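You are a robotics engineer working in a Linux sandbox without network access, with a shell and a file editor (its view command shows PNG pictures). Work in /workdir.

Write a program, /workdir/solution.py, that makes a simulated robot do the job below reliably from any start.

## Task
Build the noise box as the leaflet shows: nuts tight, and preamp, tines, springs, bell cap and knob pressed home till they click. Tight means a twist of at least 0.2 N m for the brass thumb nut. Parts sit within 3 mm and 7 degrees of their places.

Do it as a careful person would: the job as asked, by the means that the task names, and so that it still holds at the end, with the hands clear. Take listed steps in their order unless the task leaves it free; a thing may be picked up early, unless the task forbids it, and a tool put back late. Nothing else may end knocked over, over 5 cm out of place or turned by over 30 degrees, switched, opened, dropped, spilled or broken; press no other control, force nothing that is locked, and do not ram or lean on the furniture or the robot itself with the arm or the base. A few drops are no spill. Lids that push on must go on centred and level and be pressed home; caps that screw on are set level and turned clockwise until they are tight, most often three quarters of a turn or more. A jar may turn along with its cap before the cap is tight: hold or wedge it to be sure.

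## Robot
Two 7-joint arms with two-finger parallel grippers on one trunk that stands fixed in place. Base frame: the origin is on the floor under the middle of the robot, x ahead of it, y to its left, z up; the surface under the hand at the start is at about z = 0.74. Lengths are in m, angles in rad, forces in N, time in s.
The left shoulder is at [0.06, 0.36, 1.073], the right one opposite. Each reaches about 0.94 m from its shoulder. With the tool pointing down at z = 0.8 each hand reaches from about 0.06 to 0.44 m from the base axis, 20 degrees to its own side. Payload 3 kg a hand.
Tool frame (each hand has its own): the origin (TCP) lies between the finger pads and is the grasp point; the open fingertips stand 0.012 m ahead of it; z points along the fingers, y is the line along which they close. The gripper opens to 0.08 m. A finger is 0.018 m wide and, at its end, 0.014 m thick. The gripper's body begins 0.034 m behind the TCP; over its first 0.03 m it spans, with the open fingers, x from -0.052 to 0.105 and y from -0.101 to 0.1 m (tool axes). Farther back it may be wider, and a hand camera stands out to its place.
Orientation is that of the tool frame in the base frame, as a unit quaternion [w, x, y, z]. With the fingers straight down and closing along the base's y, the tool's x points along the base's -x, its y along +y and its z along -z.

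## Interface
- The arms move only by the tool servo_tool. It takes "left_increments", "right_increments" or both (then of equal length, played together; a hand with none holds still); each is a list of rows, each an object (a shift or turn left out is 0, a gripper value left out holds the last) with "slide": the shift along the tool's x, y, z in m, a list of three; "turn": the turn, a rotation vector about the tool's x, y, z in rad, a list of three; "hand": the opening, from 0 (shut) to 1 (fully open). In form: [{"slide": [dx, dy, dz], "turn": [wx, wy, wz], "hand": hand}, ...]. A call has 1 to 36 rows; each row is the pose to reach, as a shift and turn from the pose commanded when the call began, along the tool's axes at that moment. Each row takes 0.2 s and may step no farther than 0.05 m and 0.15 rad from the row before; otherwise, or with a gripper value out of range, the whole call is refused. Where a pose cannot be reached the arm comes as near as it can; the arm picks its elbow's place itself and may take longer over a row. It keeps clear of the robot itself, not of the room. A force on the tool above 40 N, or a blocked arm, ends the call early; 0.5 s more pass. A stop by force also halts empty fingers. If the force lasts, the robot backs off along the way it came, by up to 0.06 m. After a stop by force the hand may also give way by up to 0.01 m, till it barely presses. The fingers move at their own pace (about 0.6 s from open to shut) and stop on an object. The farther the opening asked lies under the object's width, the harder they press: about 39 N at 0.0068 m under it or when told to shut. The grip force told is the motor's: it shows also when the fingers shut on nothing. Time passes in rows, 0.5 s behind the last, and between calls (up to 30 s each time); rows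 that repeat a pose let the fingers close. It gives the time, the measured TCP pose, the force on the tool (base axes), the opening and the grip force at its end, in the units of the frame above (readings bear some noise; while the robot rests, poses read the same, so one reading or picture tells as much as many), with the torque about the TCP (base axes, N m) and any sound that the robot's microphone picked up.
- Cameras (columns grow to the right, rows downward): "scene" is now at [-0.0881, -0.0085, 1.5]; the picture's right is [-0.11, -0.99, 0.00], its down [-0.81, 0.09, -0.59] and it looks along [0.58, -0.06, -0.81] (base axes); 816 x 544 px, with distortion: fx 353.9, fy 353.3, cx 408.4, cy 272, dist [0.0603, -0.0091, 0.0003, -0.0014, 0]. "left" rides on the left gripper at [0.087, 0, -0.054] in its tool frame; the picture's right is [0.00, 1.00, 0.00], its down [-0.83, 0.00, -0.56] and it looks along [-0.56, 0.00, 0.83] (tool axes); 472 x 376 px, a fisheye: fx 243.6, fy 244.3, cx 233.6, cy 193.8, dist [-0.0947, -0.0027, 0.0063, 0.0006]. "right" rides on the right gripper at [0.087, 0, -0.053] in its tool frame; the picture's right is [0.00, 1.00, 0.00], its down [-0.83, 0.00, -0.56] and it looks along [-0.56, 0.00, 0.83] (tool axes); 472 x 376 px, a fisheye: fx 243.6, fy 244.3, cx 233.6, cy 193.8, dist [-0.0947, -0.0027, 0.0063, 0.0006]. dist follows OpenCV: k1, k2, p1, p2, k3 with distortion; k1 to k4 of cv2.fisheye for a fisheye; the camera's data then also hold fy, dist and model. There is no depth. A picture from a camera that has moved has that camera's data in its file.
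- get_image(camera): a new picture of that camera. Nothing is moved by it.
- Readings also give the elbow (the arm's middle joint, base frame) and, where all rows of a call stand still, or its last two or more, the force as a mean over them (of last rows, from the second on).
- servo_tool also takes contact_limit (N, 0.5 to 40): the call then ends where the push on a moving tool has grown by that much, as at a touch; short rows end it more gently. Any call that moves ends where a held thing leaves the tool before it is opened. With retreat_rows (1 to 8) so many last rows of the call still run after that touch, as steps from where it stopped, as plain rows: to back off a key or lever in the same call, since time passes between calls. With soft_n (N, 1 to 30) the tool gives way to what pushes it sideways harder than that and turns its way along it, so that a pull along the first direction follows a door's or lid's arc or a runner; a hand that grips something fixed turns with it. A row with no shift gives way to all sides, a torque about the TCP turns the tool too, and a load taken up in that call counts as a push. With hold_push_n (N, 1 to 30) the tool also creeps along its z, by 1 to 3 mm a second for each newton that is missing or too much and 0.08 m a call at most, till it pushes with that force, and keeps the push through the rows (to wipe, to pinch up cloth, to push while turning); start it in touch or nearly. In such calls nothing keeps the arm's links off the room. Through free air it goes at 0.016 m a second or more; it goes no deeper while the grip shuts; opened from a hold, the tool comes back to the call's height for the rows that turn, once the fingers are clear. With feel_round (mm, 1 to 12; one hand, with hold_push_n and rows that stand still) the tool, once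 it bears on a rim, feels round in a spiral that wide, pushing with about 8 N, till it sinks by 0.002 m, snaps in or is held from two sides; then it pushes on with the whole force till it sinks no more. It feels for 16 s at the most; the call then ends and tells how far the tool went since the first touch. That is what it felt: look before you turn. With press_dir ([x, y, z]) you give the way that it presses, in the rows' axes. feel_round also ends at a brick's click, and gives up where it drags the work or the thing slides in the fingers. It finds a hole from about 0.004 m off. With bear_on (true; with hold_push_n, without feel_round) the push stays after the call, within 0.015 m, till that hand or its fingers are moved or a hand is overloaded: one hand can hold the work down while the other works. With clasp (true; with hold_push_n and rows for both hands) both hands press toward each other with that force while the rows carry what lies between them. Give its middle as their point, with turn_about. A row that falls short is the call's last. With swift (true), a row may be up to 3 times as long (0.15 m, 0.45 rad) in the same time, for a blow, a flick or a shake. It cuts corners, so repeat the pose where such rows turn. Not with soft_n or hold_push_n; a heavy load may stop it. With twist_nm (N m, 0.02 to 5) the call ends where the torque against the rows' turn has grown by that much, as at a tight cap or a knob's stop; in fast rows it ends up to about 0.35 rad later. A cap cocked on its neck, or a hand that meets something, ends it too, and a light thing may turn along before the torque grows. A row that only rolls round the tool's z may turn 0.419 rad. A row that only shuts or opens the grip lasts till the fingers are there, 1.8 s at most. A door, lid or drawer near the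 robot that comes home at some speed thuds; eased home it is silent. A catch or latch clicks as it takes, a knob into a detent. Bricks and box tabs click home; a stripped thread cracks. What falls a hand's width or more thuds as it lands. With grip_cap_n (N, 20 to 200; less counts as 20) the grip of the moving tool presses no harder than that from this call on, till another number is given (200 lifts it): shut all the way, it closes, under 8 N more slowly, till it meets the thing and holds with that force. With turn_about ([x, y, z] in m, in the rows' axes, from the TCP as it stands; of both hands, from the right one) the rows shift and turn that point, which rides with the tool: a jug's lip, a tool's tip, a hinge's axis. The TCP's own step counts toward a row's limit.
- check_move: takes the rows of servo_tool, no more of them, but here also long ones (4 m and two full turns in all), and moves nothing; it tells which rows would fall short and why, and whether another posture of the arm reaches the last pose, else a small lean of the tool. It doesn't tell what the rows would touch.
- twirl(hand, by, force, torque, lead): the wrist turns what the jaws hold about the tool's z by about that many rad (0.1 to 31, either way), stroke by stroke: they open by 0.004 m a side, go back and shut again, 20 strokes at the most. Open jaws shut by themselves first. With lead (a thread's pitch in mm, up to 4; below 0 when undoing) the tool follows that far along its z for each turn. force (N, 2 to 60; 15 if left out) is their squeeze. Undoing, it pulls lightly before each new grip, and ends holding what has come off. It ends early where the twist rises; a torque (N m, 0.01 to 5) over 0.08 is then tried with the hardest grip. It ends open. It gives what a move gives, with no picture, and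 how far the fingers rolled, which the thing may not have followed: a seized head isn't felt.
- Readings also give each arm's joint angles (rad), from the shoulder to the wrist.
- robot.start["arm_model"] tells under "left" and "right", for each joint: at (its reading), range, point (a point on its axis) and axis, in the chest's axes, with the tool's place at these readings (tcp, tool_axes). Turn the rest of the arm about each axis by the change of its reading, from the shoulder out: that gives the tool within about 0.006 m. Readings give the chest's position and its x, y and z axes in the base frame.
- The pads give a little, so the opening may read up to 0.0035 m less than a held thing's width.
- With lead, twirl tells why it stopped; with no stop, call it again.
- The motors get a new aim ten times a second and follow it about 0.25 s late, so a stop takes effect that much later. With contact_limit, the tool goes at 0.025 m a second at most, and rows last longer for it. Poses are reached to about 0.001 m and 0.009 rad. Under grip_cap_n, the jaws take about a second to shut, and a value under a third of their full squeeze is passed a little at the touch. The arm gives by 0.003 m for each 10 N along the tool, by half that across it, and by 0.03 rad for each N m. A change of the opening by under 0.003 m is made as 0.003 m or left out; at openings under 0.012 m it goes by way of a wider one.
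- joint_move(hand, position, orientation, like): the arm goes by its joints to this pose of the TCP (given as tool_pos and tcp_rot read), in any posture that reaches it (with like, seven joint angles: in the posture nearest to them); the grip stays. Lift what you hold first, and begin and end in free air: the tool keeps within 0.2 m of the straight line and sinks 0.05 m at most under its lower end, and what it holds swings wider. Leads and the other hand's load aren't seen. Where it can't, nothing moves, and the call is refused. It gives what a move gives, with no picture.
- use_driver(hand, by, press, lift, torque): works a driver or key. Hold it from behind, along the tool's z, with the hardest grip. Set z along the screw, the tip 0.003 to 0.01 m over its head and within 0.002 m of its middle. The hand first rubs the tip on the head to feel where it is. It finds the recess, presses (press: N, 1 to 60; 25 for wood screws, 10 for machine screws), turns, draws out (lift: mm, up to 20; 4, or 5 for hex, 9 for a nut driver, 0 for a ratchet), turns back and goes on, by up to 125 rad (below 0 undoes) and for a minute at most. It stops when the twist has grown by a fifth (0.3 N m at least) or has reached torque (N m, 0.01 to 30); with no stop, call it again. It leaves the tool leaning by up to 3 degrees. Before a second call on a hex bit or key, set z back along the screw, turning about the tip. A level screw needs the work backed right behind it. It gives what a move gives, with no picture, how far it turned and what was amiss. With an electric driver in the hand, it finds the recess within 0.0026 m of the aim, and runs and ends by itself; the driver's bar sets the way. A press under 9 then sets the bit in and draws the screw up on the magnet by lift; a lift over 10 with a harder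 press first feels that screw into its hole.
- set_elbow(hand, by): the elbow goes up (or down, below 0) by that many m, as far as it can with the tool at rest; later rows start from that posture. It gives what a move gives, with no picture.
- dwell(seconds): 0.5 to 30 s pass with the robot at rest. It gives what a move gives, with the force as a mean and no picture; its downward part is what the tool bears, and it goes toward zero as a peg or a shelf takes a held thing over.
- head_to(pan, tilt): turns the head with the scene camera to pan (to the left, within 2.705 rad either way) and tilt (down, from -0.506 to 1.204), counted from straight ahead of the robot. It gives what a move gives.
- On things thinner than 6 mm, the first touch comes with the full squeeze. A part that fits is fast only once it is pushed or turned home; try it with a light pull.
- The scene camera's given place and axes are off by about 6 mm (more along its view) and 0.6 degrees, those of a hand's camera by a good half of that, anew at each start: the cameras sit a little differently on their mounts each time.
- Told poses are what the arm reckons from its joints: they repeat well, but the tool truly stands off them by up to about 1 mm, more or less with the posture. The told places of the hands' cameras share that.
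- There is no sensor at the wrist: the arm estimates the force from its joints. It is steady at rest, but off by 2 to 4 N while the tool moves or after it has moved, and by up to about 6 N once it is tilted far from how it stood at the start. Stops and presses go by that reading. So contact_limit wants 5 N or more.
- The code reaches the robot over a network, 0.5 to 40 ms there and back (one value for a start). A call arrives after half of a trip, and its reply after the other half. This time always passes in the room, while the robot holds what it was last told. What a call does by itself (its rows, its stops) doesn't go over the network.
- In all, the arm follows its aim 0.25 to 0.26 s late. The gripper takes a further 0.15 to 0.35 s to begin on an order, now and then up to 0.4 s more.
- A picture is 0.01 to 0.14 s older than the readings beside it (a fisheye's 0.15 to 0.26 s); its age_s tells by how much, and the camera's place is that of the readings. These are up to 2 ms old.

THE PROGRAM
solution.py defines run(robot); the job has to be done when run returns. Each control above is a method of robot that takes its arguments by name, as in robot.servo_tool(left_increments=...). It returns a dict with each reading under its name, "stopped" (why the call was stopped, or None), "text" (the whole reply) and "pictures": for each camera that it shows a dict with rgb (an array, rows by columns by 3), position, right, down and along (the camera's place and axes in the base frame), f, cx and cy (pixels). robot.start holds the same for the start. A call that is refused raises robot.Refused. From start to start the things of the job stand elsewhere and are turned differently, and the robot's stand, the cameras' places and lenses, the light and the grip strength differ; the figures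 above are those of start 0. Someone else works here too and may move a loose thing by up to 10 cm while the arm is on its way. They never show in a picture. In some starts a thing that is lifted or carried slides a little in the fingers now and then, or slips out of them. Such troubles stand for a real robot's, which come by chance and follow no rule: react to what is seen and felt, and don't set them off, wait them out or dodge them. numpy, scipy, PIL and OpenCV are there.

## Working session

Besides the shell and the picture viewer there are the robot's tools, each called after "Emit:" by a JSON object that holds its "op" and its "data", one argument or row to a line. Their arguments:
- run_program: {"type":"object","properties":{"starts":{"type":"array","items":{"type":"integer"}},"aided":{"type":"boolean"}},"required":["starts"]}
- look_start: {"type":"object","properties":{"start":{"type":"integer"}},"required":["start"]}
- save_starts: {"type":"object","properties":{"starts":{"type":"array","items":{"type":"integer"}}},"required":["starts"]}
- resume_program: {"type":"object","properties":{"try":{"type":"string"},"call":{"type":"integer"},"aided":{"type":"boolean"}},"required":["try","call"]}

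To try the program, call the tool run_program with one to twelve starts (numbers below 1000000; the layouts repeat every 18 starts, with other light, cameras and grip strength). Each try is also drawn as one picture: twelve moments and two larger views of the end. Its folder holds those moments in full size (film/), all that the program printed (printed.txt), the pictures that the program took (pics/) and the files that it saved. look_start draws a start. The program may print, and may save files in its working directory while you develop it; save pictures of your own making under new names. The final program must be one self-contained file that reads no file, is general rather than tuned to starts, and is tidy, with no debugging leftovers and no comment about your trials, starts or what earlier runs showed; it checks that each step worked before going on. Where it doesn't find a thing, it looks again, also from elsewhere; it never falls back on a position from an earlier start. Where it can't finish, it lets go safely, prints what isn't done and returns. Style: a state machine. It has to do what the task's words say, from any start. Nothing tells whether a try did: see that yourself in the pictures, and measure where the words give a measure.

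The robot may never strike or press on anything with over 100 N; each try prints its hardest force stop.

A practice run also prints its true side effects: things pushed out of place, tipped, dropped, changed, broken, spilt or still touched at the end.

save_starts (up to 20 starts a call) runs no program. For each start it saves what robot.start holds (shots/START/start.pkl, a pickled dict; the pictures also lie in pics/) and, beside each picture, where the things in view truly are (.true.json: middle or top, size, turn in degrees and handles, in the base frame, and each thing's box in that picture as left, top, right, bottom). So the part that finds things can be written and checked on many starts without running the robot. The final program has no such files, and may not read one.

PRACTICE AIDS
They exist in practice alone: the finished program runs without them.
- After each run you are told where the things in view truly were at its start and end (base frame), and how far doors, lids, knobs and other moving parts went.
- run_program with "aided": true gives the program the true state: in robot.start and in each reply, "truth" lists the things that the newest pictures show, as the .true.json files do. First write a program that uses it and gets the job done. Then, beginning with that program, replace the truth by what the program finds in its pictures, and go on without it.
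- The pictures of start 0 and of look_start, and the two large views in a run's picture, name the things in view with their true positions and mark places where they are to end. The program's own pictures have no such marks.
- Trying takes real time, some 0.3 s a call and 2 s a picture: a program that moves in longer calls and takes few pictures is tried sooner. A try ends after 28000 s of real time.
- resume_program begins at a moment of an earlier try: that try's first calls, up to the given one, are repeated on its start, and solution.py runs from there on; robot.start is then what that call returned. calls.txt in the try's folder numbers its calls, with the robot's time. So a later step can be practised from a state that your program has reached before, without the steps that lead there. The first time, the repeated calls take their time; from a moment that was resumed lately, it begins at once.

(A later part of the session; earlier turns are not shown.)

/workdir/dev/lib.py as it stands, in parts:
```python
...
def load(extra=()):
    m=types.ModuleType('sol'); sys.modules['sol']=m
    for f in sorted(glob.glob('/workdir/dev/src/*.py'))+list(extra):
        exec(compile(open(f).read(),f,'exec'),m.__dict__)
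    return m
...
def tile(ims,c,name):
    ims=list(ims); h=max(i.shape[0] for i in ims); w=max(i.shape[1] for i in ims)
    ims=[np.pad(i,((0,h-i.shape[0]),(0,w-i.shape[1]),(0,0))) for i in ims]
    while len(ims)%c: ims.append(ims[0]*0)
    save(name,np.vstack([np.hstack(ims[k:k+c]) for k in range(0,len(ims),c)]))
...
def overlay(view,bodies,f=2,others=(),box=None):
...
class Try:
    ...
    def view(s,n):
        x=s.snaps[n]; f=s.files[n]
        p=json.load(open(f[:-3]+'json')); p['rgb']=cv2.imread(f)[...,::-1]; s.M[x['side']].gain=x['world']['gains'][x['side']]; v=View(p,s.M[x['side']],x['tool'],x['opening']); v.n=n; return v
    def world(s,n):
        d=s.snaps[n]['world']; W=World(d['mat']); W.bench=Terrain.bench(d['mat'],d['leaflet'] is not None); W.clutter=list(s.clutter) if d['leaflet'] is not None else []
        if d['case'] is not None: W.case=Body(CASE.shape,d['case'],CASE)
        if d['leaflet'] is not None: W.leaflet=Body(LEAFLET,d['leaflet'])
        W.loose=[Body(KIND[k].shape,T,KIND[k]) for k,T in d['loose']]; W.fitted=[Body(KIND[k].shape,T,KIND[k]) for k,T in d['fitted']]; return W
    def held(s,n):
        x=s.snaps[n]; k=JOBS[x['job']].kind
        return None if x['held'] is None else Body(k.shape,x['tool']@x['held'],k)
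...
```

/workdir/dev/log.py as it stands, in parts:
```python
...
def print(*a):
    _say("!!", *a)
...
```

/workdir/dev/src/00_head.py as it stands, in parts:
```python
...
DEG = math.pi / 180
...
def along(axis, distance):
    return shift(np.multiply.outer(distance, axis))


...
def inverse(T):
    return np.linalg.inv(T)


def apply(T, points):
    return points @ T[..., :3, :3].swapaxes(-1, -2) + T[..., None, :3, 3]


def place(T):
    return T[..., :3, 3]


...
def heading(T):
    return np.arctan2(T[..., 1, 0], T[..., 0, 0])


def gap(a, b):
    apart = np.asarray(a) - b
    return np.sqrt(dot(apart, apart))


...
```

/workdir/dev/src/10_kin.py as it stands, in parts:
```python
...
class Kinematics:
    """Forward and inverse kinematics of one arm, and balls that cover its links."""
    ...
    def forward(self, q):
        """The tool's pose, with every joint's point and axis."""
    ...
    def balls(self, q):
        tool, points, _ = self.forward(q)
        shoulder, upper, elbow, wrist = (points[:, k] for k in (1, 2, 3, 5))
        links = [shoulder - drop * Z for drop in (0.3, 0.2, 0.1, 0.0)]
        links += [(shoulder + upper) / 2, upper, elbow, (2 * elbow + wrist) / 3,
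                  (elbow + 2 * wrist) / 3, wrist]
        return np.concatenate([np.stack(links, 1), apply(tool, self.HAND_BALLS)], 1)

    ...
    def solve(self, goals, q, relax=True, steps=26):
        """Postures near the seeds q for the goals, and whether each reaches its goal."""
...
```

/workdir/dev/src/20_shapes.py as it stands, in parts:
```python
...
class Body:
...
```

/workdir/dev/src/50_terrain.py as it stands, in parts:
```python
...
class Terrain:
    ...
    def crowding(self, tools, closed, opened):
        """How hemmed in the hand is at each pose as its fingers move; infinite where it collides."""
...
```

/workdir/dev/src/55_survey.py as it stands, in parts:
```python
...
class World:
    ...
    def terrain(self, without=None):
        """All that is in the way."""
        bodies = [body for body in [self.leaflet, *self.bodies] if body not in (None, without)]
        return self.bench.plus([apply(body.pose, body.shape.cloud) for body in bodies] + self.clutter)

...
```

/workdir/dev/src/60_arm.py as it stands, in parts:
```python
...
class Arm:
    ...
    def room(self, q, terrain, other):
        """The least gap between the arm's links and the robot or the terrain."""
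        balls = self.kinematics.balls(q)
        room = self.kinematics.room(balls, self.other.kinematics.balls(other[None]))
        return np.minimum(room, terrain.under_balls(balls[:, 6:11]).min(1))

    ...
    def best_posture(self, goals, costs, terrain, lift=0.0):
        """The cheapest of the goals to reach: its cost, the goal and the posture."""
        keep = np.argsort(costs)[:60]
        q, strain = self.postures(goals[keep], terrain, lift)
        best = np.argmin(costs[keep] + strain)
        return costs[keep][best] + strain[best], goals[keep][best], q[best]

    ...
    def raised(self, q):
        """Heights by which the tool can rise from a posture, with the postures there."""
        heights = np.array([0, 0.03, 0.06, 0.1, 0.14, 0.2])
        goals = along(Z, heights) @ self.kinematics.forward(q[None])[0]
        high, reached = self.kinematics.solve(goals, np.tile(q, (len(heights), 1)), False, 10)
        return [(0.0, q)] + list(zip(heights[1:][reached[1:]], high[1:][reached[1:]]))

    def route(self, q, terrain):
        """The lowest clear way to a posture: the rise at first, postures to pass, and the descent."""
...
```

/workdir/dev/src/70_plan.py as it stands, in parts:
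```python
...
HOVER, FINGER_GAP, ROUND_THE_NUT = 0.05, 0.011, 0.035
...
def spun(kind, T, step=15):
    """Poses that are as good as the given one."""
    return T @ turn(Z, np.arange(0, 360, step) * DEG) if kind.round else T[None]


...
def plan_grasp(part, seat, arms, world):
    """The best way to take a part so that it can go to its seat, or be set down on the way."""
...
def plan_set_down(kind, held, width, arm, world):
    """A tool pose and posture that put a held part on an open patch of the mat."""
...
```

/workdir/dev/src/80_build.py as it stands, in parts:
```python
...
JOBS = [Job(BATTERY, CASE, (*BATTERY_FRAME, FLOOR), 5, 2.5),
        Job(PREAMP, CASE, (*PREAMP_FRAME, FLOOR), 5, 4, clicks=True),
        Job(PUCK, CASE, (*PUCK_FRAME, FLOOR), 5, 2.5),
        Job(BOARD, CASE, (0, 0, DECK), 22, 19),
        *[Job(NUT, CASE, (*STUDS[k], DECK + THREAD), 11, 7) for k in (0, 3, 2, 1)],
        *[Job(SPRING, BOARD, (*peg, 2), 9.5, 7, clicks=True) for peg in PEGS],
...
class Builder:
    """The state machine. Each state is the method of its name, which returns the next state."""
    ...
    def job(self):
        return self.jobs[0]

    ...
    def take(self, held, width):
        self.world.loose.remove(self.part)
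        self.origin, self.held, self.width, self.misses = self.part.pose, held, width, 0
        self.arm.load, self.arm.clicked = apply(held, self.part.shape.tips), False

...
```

View /workdir/tmp/a.png

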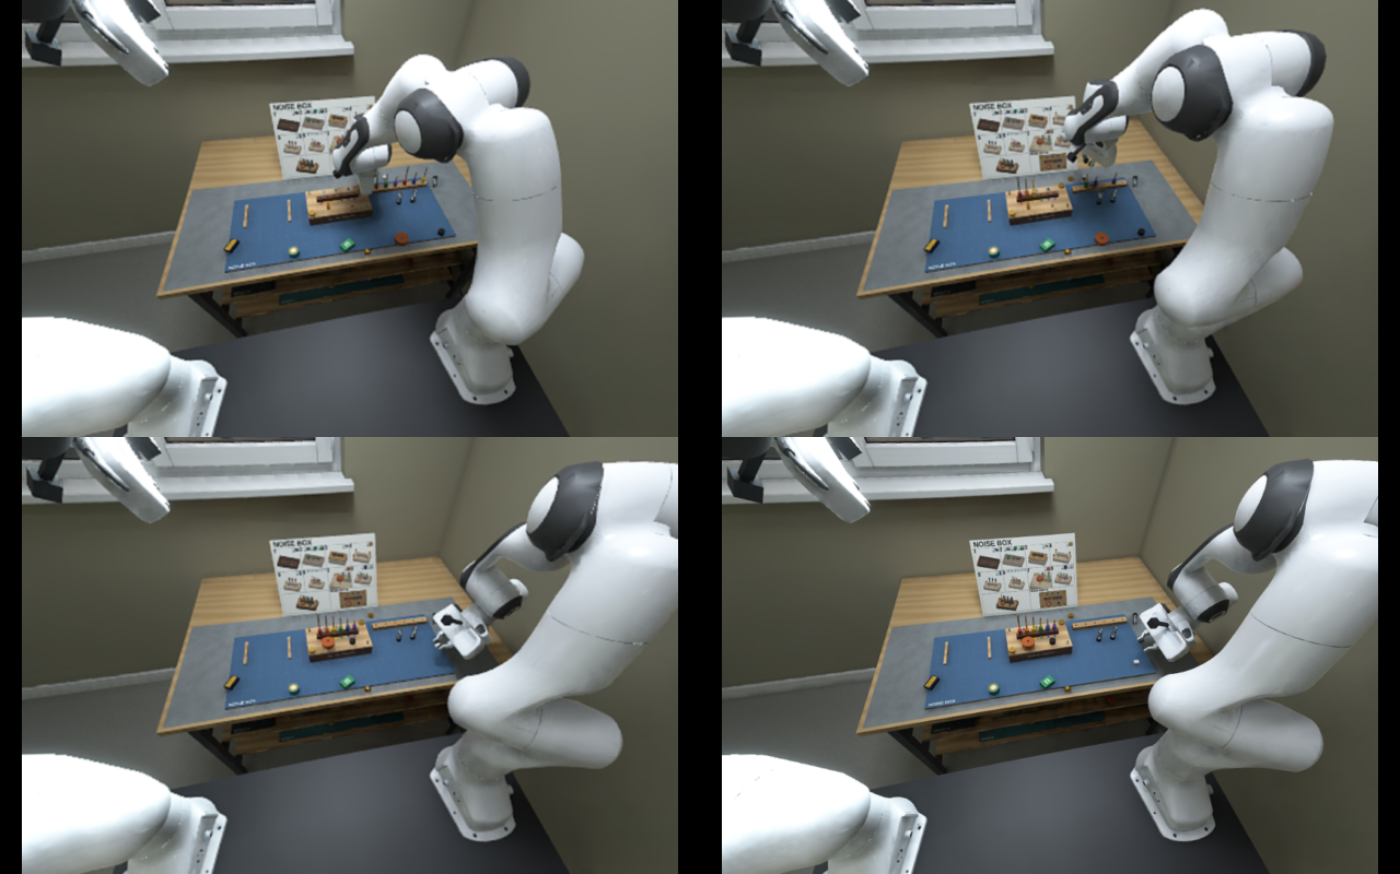

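```bash
cd /workdir/dev; export OMP_NUM_THREADS=1 OPENBLAS_NUM_THREADS=1; python - <<'E'
from lib import *
import glob
out=[]
for r in sorted(glob.glob('/workdir/runs/01[6-9]*')):
    t=pickle.load(open(r+'/snap.pkl','rb')); K=Kinematics(t['start'],'right')
    for x in t['snaps']:
        if x['side']=='right' and x['world']:
            b=apply(inverse(x['world']['mat']),K.balls(x['q'][None])[0])[:,0]
            out.append((b[4:12].max(),r[-12:],x['n'],x['state'],(b[4:12]*1e3).round()))
out.sort(key=lambda o:-o[0])
for o in out[:10]: print(*o[1:])
for r,n in (('019_start257',452),('019_start254',541)):
    t=Try(r); x=t.snaps[n]; K=Kinematics(t.start,'right'); print(r,x['q'],(apply(inverse(x['world']['mat']),K.balls(x['q'][None])[0])[4:12,0]*1e3).round(), x['world']['mat'][:3,3], heading(x['world']['mat'])/DEG)
print(K.low,K.high,K.axes)
E
grep -h "blocked\|no way there" ../runs/01[6-9]*/log.txt | grep '!!' | cut -c16-110 | sort | uniq -c | sort -rn | head -20
```

```text
019_start253 474 PICK [213. 258. 300. 345. 389. 434. 495. 467.]
019_start257 448 LOCATE [260. 248. 296. 343. 391. 439. 495. 470.]
016_start199 1537 PICK [229. 288. 309. 342. 374. 407. 493. 475.]
019_start264 559 PICK [252. 283. 324. 359. 394. 429. 492. 463.]
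019_start263 466 LOCATE [286. 302. 332. 363. 394. 425. 458. 458.]
019_start263 473 PICK [319. 367. 401. 411. 421. 431. 457. 457.]
017_start221 256 SEARCH [287. 304. 327. 363. 399. 435. 457. 457.]
019_start263 469 LOCATE [283. 295. 325. 357. 389. 421. 456. 456.]
017_start218 333 SEARCH [278. 287. 314. 353. 392. 431. 455. 455.]
018_start242 136 SEARCH [279. 287. 316. 354. 393. 431. 455. 455.]
019_start257 [-0.447  0.023 -0.047  2.829  0.199  0.799 -3.028] [272. 274. 313. 343. 373. 403. 448. 419.] [ 0.434 -0.089  0.749] -89.98800162429505
019_start254 [-0.047  0.902  0.108  1.344  0.052  1.229 -2.786] [276. 283. 276. 269. 262. 255. 252. 242.] [ 0.535 -0.089  0.749] -89.87244263633946
[-2.862 -1.728 -2.862  0.105 -2.862 -0.576 -3.648] [2.862 1.728 2.862 3.037 2.862 3.124 2.077] [[ 0.     0.     1.   ]
 [ 0.389  0.921  0.   ]
 [-0.394  0.166  0.904]
 [ 0.386  0.922 -0.002]
 [ 0.825 -0.346 -0.446]
 [ 0.387  0.922  0.   ]
 [ 0.002 -0.    -1.   ]]
     18 thumb nut, locate: it found no way there; nothing moved
     13 bell cap, set_down: stopped (right hand): the arm was blocked (forearm on something outside); t
      5 thumb nut, pick: it found no way there; nothing moved
      4 bell, carry: stopped (right hand): the arm was blocked (forearm on something outside); the comm
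      4 SKIP thumb nut it found no way there; nothing moved
      2 bell, carry: it found no way there; nothing moved
      1 spring, locate: it found no way there; nothing moved
      1 finishing: stopped (right hand): the arm was blocked (forearm on something outside); the comman
      1 bell, carry: stopped (right hand): the arm was blocked; the commanded pose is now the measured 
```

```bash
cd /workdir/dev; export OMP_NUM_THREADS=1 OPENBLAS_NUM_THREADS=1; cat > t_route.py <<'E'
from lib import *
class R:
    Refused=KeyError
    def __init__(s,st): s.start=st
def builder(t,n):
    B=Builder(R(t.start)); x=t.snaps[n]; B.world=t.world(n); B.jobs=JOBS[x['job']:]
    for a in B.arms: a.q=a.parking
    B.arm=B.arms[x['side']=='right']; B.arm.q=x['q']; B.arm.tool=x['tool']; B.part=min((b for b in B.world.loose if b.kind is B.job.kind),key=lambda b:gap(place(b.pose),place(x['part'])))
    return B
def show(arm,qs):
    K=arm.kinematics
    for a,b in zip(qs,qs[1:]):
        P=place(K.forward(np.linspace(a,b,21))[0]); L=np.linspace(P[0],P[-1],21)
        print('  ',a,'->',b,'from',P[0],'to',P[-1],'dev %.3f sink %.3f room %.3f'%(gap(P,L).max(),min(P[0,2],P[-1,2])-P[:,2].min(),K.room(K.balls(np.linspace(a,b,21)),arm.other.kinematics.balls(arm.other.q[None])).min()))
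if __name__=='__main__':
  for r,n in (('019_start257',452),('019_start254',541),('019_start264',134)):
    t=Try(r); B=builder(t,n); g=plan_grasp(B.part,B.seat,B.arms,B.world); arm=B.arm=g.arm; held=inverse(g.tool)@B.part.pose
    arm.q=arm.kinematics.solve((along(Z,.03)@g.tool)[None],t.snaps[n]['q'][None],False,10)[0][0]; B.take(held,g.width); terrain=B.world.terrain()
    if g.relay: cost,tool,q=plan_set_down(B.job.kind,held,g.width,arm,B.world)
    else:
        tools=spun(B.job.kind,B.seat,10)@inverse(held); cost,tool,q=arm.best_posture(tools,terrain.crowding(tools,g.width,g.width+.009),terrain,HOVER)
    q=arm.kinematics.solve((along(Z,.025)@tool)[None],q[None],False,10)[0][0]
    rise,ps,desc=arm.route(q,terrain); print(r,cost,rise,desc); show(arm,[dict(arm.raised(arm.q))[rise]]+ps)
  for r,n in (('019_start257',120),('019_start257',131)):
    t=Try(r); B=builder(t,n); g=plan_grasp(B.part,B.seat,B.arms,B.world); arm=g.arm; q=arm.kinematics.solve((along(Z,.05)@g.tool)[None],g.q[None],False,10)[0][0]
    rise,ps,desc=arm.route(q,B.world.terrain()); print(r,arm.side,t.snaps[n]['side'],rise,desc); show(arm,[dict(arm.raised(arm.q))[rise]]+ps)
E
python t_route.py
```

```text
019_start257 0.6565085511872111 0.2 0.14
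   [-0.436 -0.493 -0.089  2.72   0.099  1.42  -2.9  ] -> [ 2.73   0.391 -1.906  2.664  0.479  0.18   0.144] from [ 0.293 -0.466  0.999] to [ 0.442 -0.049  0.991] dev 0.146 sink 0.136 room 0.111
019_start254 1.5172803444216985 0.1 0.06
   [-0.055  0.779  0.115  1.345  0.06   1.349 -2.775] -> [-0.652  0.233  0.135  2.502  0.83   1.136  0.407] from [ 0.727 -0.316  0.888] to [ 0.426 -0.433  0.852] dev 0.032 sink 0.000 room 0.089
019_start264 0.13708910941016555 0.0 0.06
   [ 1.227  0.995  0.023  1.271 -0.026  0.876 -1.886] -> [ 0.755  0.316  0.009  2.122 -0.004  0.704 -1.115] from [ 0.3   -0.346  0.786] to [ 0.476 -0.038  0.901] dev 0.041 sink 0.000 room 0.052
019_start257 left left 0.0 0.0
   [ 1.159  0.778  0.094  1.627  0.127  0.414 -0.468] -> [ 1.259  1.074  0.001  1.043 -0.001  1.025 -0.834] from [ 0.299 -0.35   0.845] to [ 0.298 -0.379  0.815] dev 0.009 sink 0.000 room 0.031
019_start257 left left 0.0 0.0
   [ 1.143  0.518  0.14   2.063  0.175  0.234 -0.483] -> [ 1.098  0.858  0.249  1.503 -0.26   0.813 -1.699] from [ 0.249 -0.265  0.86 ] to [ 0.25  -0.324  0.806] dev 0.018 sink 0.000 room 0.026
```

```bash
cd /workdir/dev; export OMP_NUM_THREADS=1 OPENBLAS_NUM_THREADS=1; python - <<'E'
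from lib import *
ims=[]
for r,ns in (('019_start254',(519,523,528,533,536,541)),('019_start253',(467,470,474,487,490,494)),('019_start253',(529,534,547,559,578,585)),('019_start263',(521,524)),('019_start265',(509,512)),('019_start257',(480,485))):
    t=Try(r)
    for n in ns:
        n=min(t.snaps,key=lambda k:abs(k-n)); x=t.snaps[n]; h=t.held(n); b=h or Body(JOBS[x['job']].kind.shape,x['part'])
        im=np.ascontiguousarray(overlay(t.view(n),[],3,(),(b.centre,100))); cv2.putText(im,r[-3:]+':%d'%n,(2,12),0,.45,(255,255,0)); ims.append(im)
tile(ims,6,'a.png')
E
```

```text
(no output)
```

View /workdir/tmp/a.png

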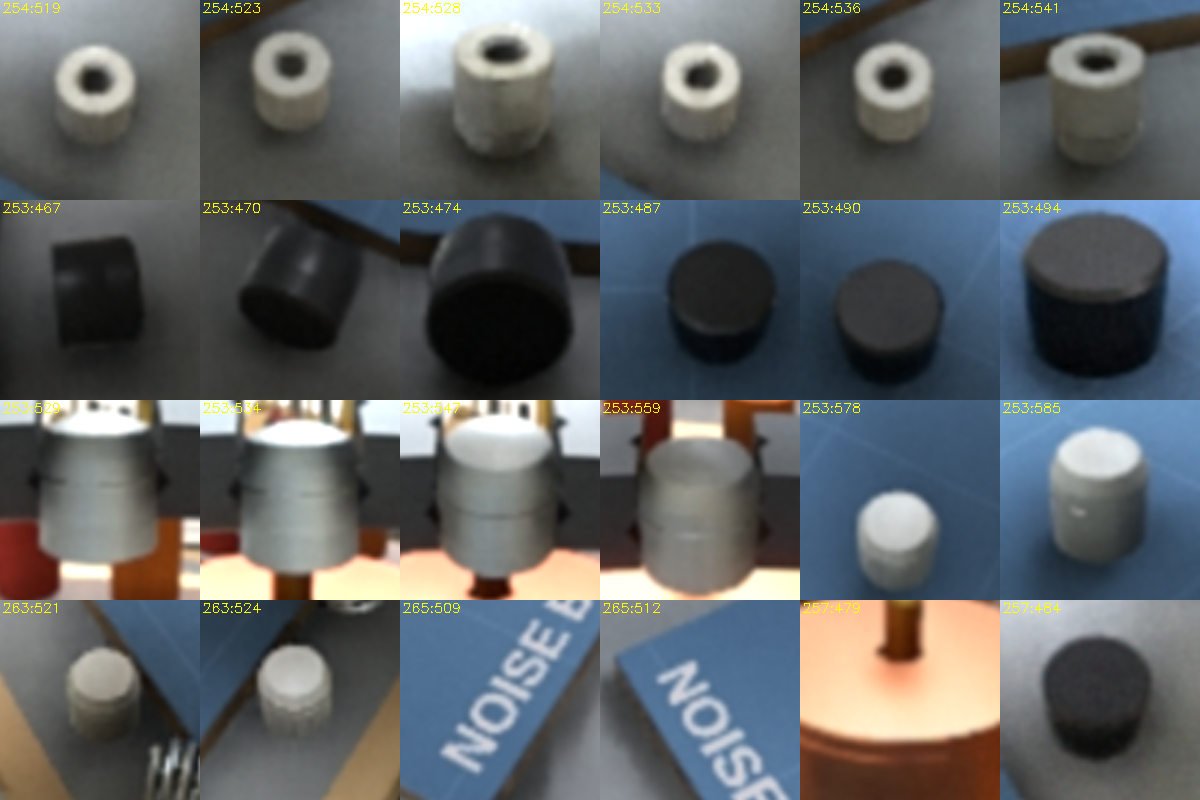

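```bash
cd /workdir; ls; ls dev dev/src; wc -l dev/src/*.py; cat dev/build.sh; cat dev/short.py dev/skip.py dev/log.py
```

```text
dev
pics
runs
shots
solution.py
start0
tmp
dev:
base.py
build.sh
d1.py
ed.py
fake.py
kin.py
lib.py
log.py
meas.py
mkworld.py
mv.py
short.py
show.py
skip.py
src
start0.py
t_cal.py
t_cal2.py
t_chart.py
t_col.py
t_dbg.py
t_face.py
t_hand.py
t_hand2.py
t_leaf.py
t_look.py
t_map.py
t_mos.py
t_p2.py
t_p3.py
t_p4.py
t_plan.py
t_res.py
t_route.py
t_show.py
t_surv.py
t_surv2.py
t_surv3.py
t_text.py
t_wb.py
t_zoom.py
tools.py
x1.py
x2.py
x3.py
x4.py
x5.py
x6.py
x7.py
x8.py
x9.py

dev/src:
00_head.py
10_kin.py
20_shapes.py
30_view.py
40_fit.py
42_search.py
50_terrain.py
52_kinds.py
55_survey.py
60_arm.py
70_plan.py
80_build.py
  114 dev/src/00_head.py
   95 dev/src/10_kin.py
  256 dev/src/20_shapes.py
  132 dev/src/30_view.py
   88 dev/src/40_fit.py
   50 dev/src/42_search.py
   89 dev/src/50_terrain.py
   70 dev/src/52_kinds.py
  316 dev/src/55_survey.py
  169 dev/src/60_arm.py
  197 dev/src/70_plan.py
  450 dev/src/80_build.py
 2026 total
#!/bin/bash
# usage: dev/build.sh [extra files]  -> solution.py
cd /workdir; cat dev/src/*.py "$@" > solution.py
DEV_SKIP = 2
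DEV_JOBS = [3, 4, 5, *range(11, 20)]
Builder.TIME_LIMIT = 1250
DEV_SKIP = 4
Builder.TIME_LIMIT = 1900


# ---- development logging
import pickle as _pk, time as _tm, traceback as _tb, resource as _rs
_LOG = open("log.txt", "w", buffering=1); _SNAP = []; _S = {"n": 0, "clock": 0.0, "B": None, "state": "", "truth": []}
_print = print
def _say(*a):
    _LOG.write("%4d %6.0f %s\n" % (_S["n"], _S["clock"], " ".join(str(x) for x in a)))
def print(*a):
    _say("!!", *a)
def _f(v, d=1): return "(" + ",".join(("%." + str(d) + "f") % x for x in np.ravel(v)) + ")"
class _Proxy:
    def __init__(s, r): s.r, s.start, s.Refused = r, r.start, r.Refused
    def __getattr__(s, name):
        def call(**kw):
            _S["n"] += 1
            if _S["clock"] > Builder.TIME_LIMIT + 200 or _S["n"] > 3000: raise RuntimeError("watchdog")
            rep = getattr(s.r, name)(**kw)
            _S["clock"] = rep.get("clock", _S["clock"])
            if rep.get("truth"): _S["truth"] = rep["truth"]
            side = kw.get("hand") or ("left" if "left_increments" in kw else "right" if "right_increments" in kw else None)
            opts = {k: v for k, v in kw.items() if k in ("hold_push_n", "feel_round", "contact_limit", "twist_nm", "torque")}
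            if side and (rep.get("stopped") or rep.get("heard") or "hold_push_n" in opts or any("out of reach" in k for k in rep)):
                _say("     .", name, side, opts, "z%.4f" % rep[side + "_tool_pos"][2], "F" + _f(rep[side + "_contact_force"], 0), "o%.1f" % (1e3 * rep[side + "_opening"]),
                     str(rep.get("stopped") or "")[:70], rep.get("heard") or "", [k for k in rep if "out of reach" in k] or "")
            return rep
        return call
def _world():
    W = _S["B"].world
    if W is None: return None
    return dict(mat=W.mat, case=W.case and W.case.pose, leaflet=W.leaflet and W.leaflet.pose, loose=[(b.kind.name, b.pose) for b in W.loose], fitted=[(b.kind.name, b.pose) for b in W.fitted],
                mounts={a.side: a.mount.offset for a in _S["B"].arms}, gains={a.side: a.mount.gain for a in _S["B"].arms})
def _dump():
    W = _S["B"].world
    _pk.dump(dict(snaps=_SNAP, clutter=W and W.clutter, start={k: v for k, v in _S["B"].robot.start.items() if k != "pictures"}), open("snap.pkl", "wb"))
def _err(body):
    key = body.kind.name.split()[-1] if body.kind not in TINE else body.kind.name
    T = [t for t in _S["truth"] if key in t["name"] and body.kind is not CAP]
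    if not T: return ""
    t = min(T, key=lambda t: gap(t["centre"], body.centre))
    return "err" + _f((body.centre - t["centre"]) * 1e3) + " t%.0f/%.0f" % (tilt(body.pose) / DEG, t["tilt"])
def _at(body):
    return body.kind.name + _f(apply(inverse(_S["B"].world.mat), body.centre[None])[0] * 1e3, 0) + "t%.0f" % (tilt(body.pose) / DEG)
def _wrap(owner, name, after):
    old = owner[name] if isinstance(owner, dict) else getattr(owner, name)
    def new(*a, **k):
        r = old(*a, **k); after(r, *a, **k); return r
    owner.__setitem__(name, new) if isinstance(owner, dict) else setattr(owner, name, new)
def _looked(view, arm):
    B = _S["B"]; view.n = _S["n"]
    _SNAP.append(dict(n=_S["n"], side=arm.side, tool=arm.tool, q=arm.q, opening=arm.opening, state=_S["state"], job=JOBS.index(B.job), world=_world(), held=B.held, width=B.width,
                      part=B.part and B.part.pose, truth=_S["truth"]))
_wrap(Arm, "look", _looked)
def _located(r, finder, seed, hints=()):
    if _S["state"] == "LOCATE": _say("    locate", _at(r[0]), "m%.2f" % r[1], _err(r[0]), "v", [v.n for v in finder.views])
_wrap(Finder, "locate", _located)
def _planned(g, part, *a):
    _say("    grasp", None if g is None else "%s c%.1f w%.0f lean %.0f/%.0f at%s %s" % (g.arm.side, g.cost, g.width * 1e3, 180 - tilt(g.tool) / DEG, 180 - tilt(inverse(part.pose) @ g.tool) / DEG,
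         _f(place(inverse(part.pose) @ g.tool) * 1e3, 0), "RELAY" * g.relay))
_wrap(globals(), "plan_grasp", _planned)
_wrap(globals(), "plan_sweep", lambda r, *a: _say("    sweep", r[0].side, "%.1f" % r[3]))
_wrap(globals(), "calibrate", lambda r, case, views: _say("    calib %.2f" % r, _f(place(case.pose) * 1e3), _f(views[0].mount.offset * ([1e3] * 3 + [1 / DEG] * 3)), len(views)))
def _delta(name, owner, get, label):
    old = owner[name] if isinstance(owner, dict) else getattr(owner, name)
    def new(*a, **k):
        body = get(*a); before = body.pose.copy(); c = body.centre; r = old(*a, **k)
        if label != "refine" or _S["state"] in ("PICK", "VERIFY", "TIGHTEN") and body.shape not in (CASE.shape, BOARD.shape) or body.shape is BOARD.shape and _S["B"].job.kind is BOARD and _S["state"] in ("PICK", "VERIFY"):
            _say("    " + label, _f(r, 2), "d" + _f((body.centre - c) * 1e3), "r" + _f(rotation_vector(body.pose[:3, :3] @ before[:3, :3].T) / DEG), _err(body) if body.kind and label != "track" else "")
        return r
    owner.__setitem__(name, new) if isinstance(owner, dict) else setattr(owner, name, new)
_delta("track", World, lambda W, *a: W.case, "track")
_delta("fit_in_hand", globals(), lambda part, *a: part, "in hand")
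_delta("refine", globals(), lambda body, *a: body, "refine")
def _depth(label):
    def after(r, arm, *a, **k):
        B = _S["B"]
        if B.held is not None and _S["state"] == "INSERT":
            _say("    " + label, "%.3g" % a[0], k or "", "left %.1f" % (B.height_left * 1e3), "off" + _f((place(arm.tool @ B.held) - place(B.seat))[:2] * 1e3), "CLICK" * arm.clicked)
    return after
_wrap(Arm, "lower", _depth("lower")); _wrap(Arm, "press", _depth("press"))
def _state(name):
    old = getattr(Builder, name.lower())
    def new(B):
        _S["state"] = name; cpu = _tm.process_time()
        if name in ("CHOOSE",) and B.jobs: _say("== %d %s" % (JOBS.index(B.job), B.job.kind.name)); _dump()
        elif name != "CHOOSE": _say("  " + name)
        try:
            r = old(B)
        except (Trouble, B.robot.Refused) as e:
            _S.setdefault("troubles", []).append("%d%s" % (JOBS.index(B.job), name[:3].lower()))
            if globals().get("DEV_SKIP") and B.setbacks >= DEV_SKIP and B.held is None and B.surveyed and len(B.jobs) > 1 and B.job.kind is not BOARD:
                print("SKIP", B.job.kind.name, e); _S.setdefault("skipped", []).append(B.job.kind.name); B.next_job(); B.setbacks = -1
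            raise
        if name == "TIGHTEN": _say("    nuts", [(t["centre"][2], t["yaw"]) for t in _S["truth"] if "nut" in t["name"] and t["centre"][2] > 0.79])
        if name == "VERIFY" and r is State.TIGHTEN: _say("    nuts", [(t["centre"][2], t["yaw"]) for t in _S["truth"] if "nut" in t["name"] and t["centre"][2] > 0.79])
        if name == "SURVEY":
            for b in B.world.loose: _say("    seen", _at(b))
            _say("    missing", [k.name for k in LOOSE if B.world.missing(k)])
        return r
    setattr(Builder, name.lower(), new)
for _st in State:
    if _st is not State.DONE: _state(_st.name)
def run(robot):
    B = _S["B"] = Builder(_Proxy(robot))
    if "DEV_JOBS" in globals(): B.jobs = [JOBS[k] for k in DEV_JOBS]
    try:
        B.run()
    except Exception:
        _say(_tb.format_exc()); _print(_tb.format_exc()[-400:])
    _dump()
    _print("left %d skipped %s troubles %s cpu %.0f mem %d" % (len(B.jobs), _S.get("skipped"), " ".join(_S.get("troubles", []))[:200], _tm.process_time(), _rs.getrusage(0).ru_maxrss // 1024))
```

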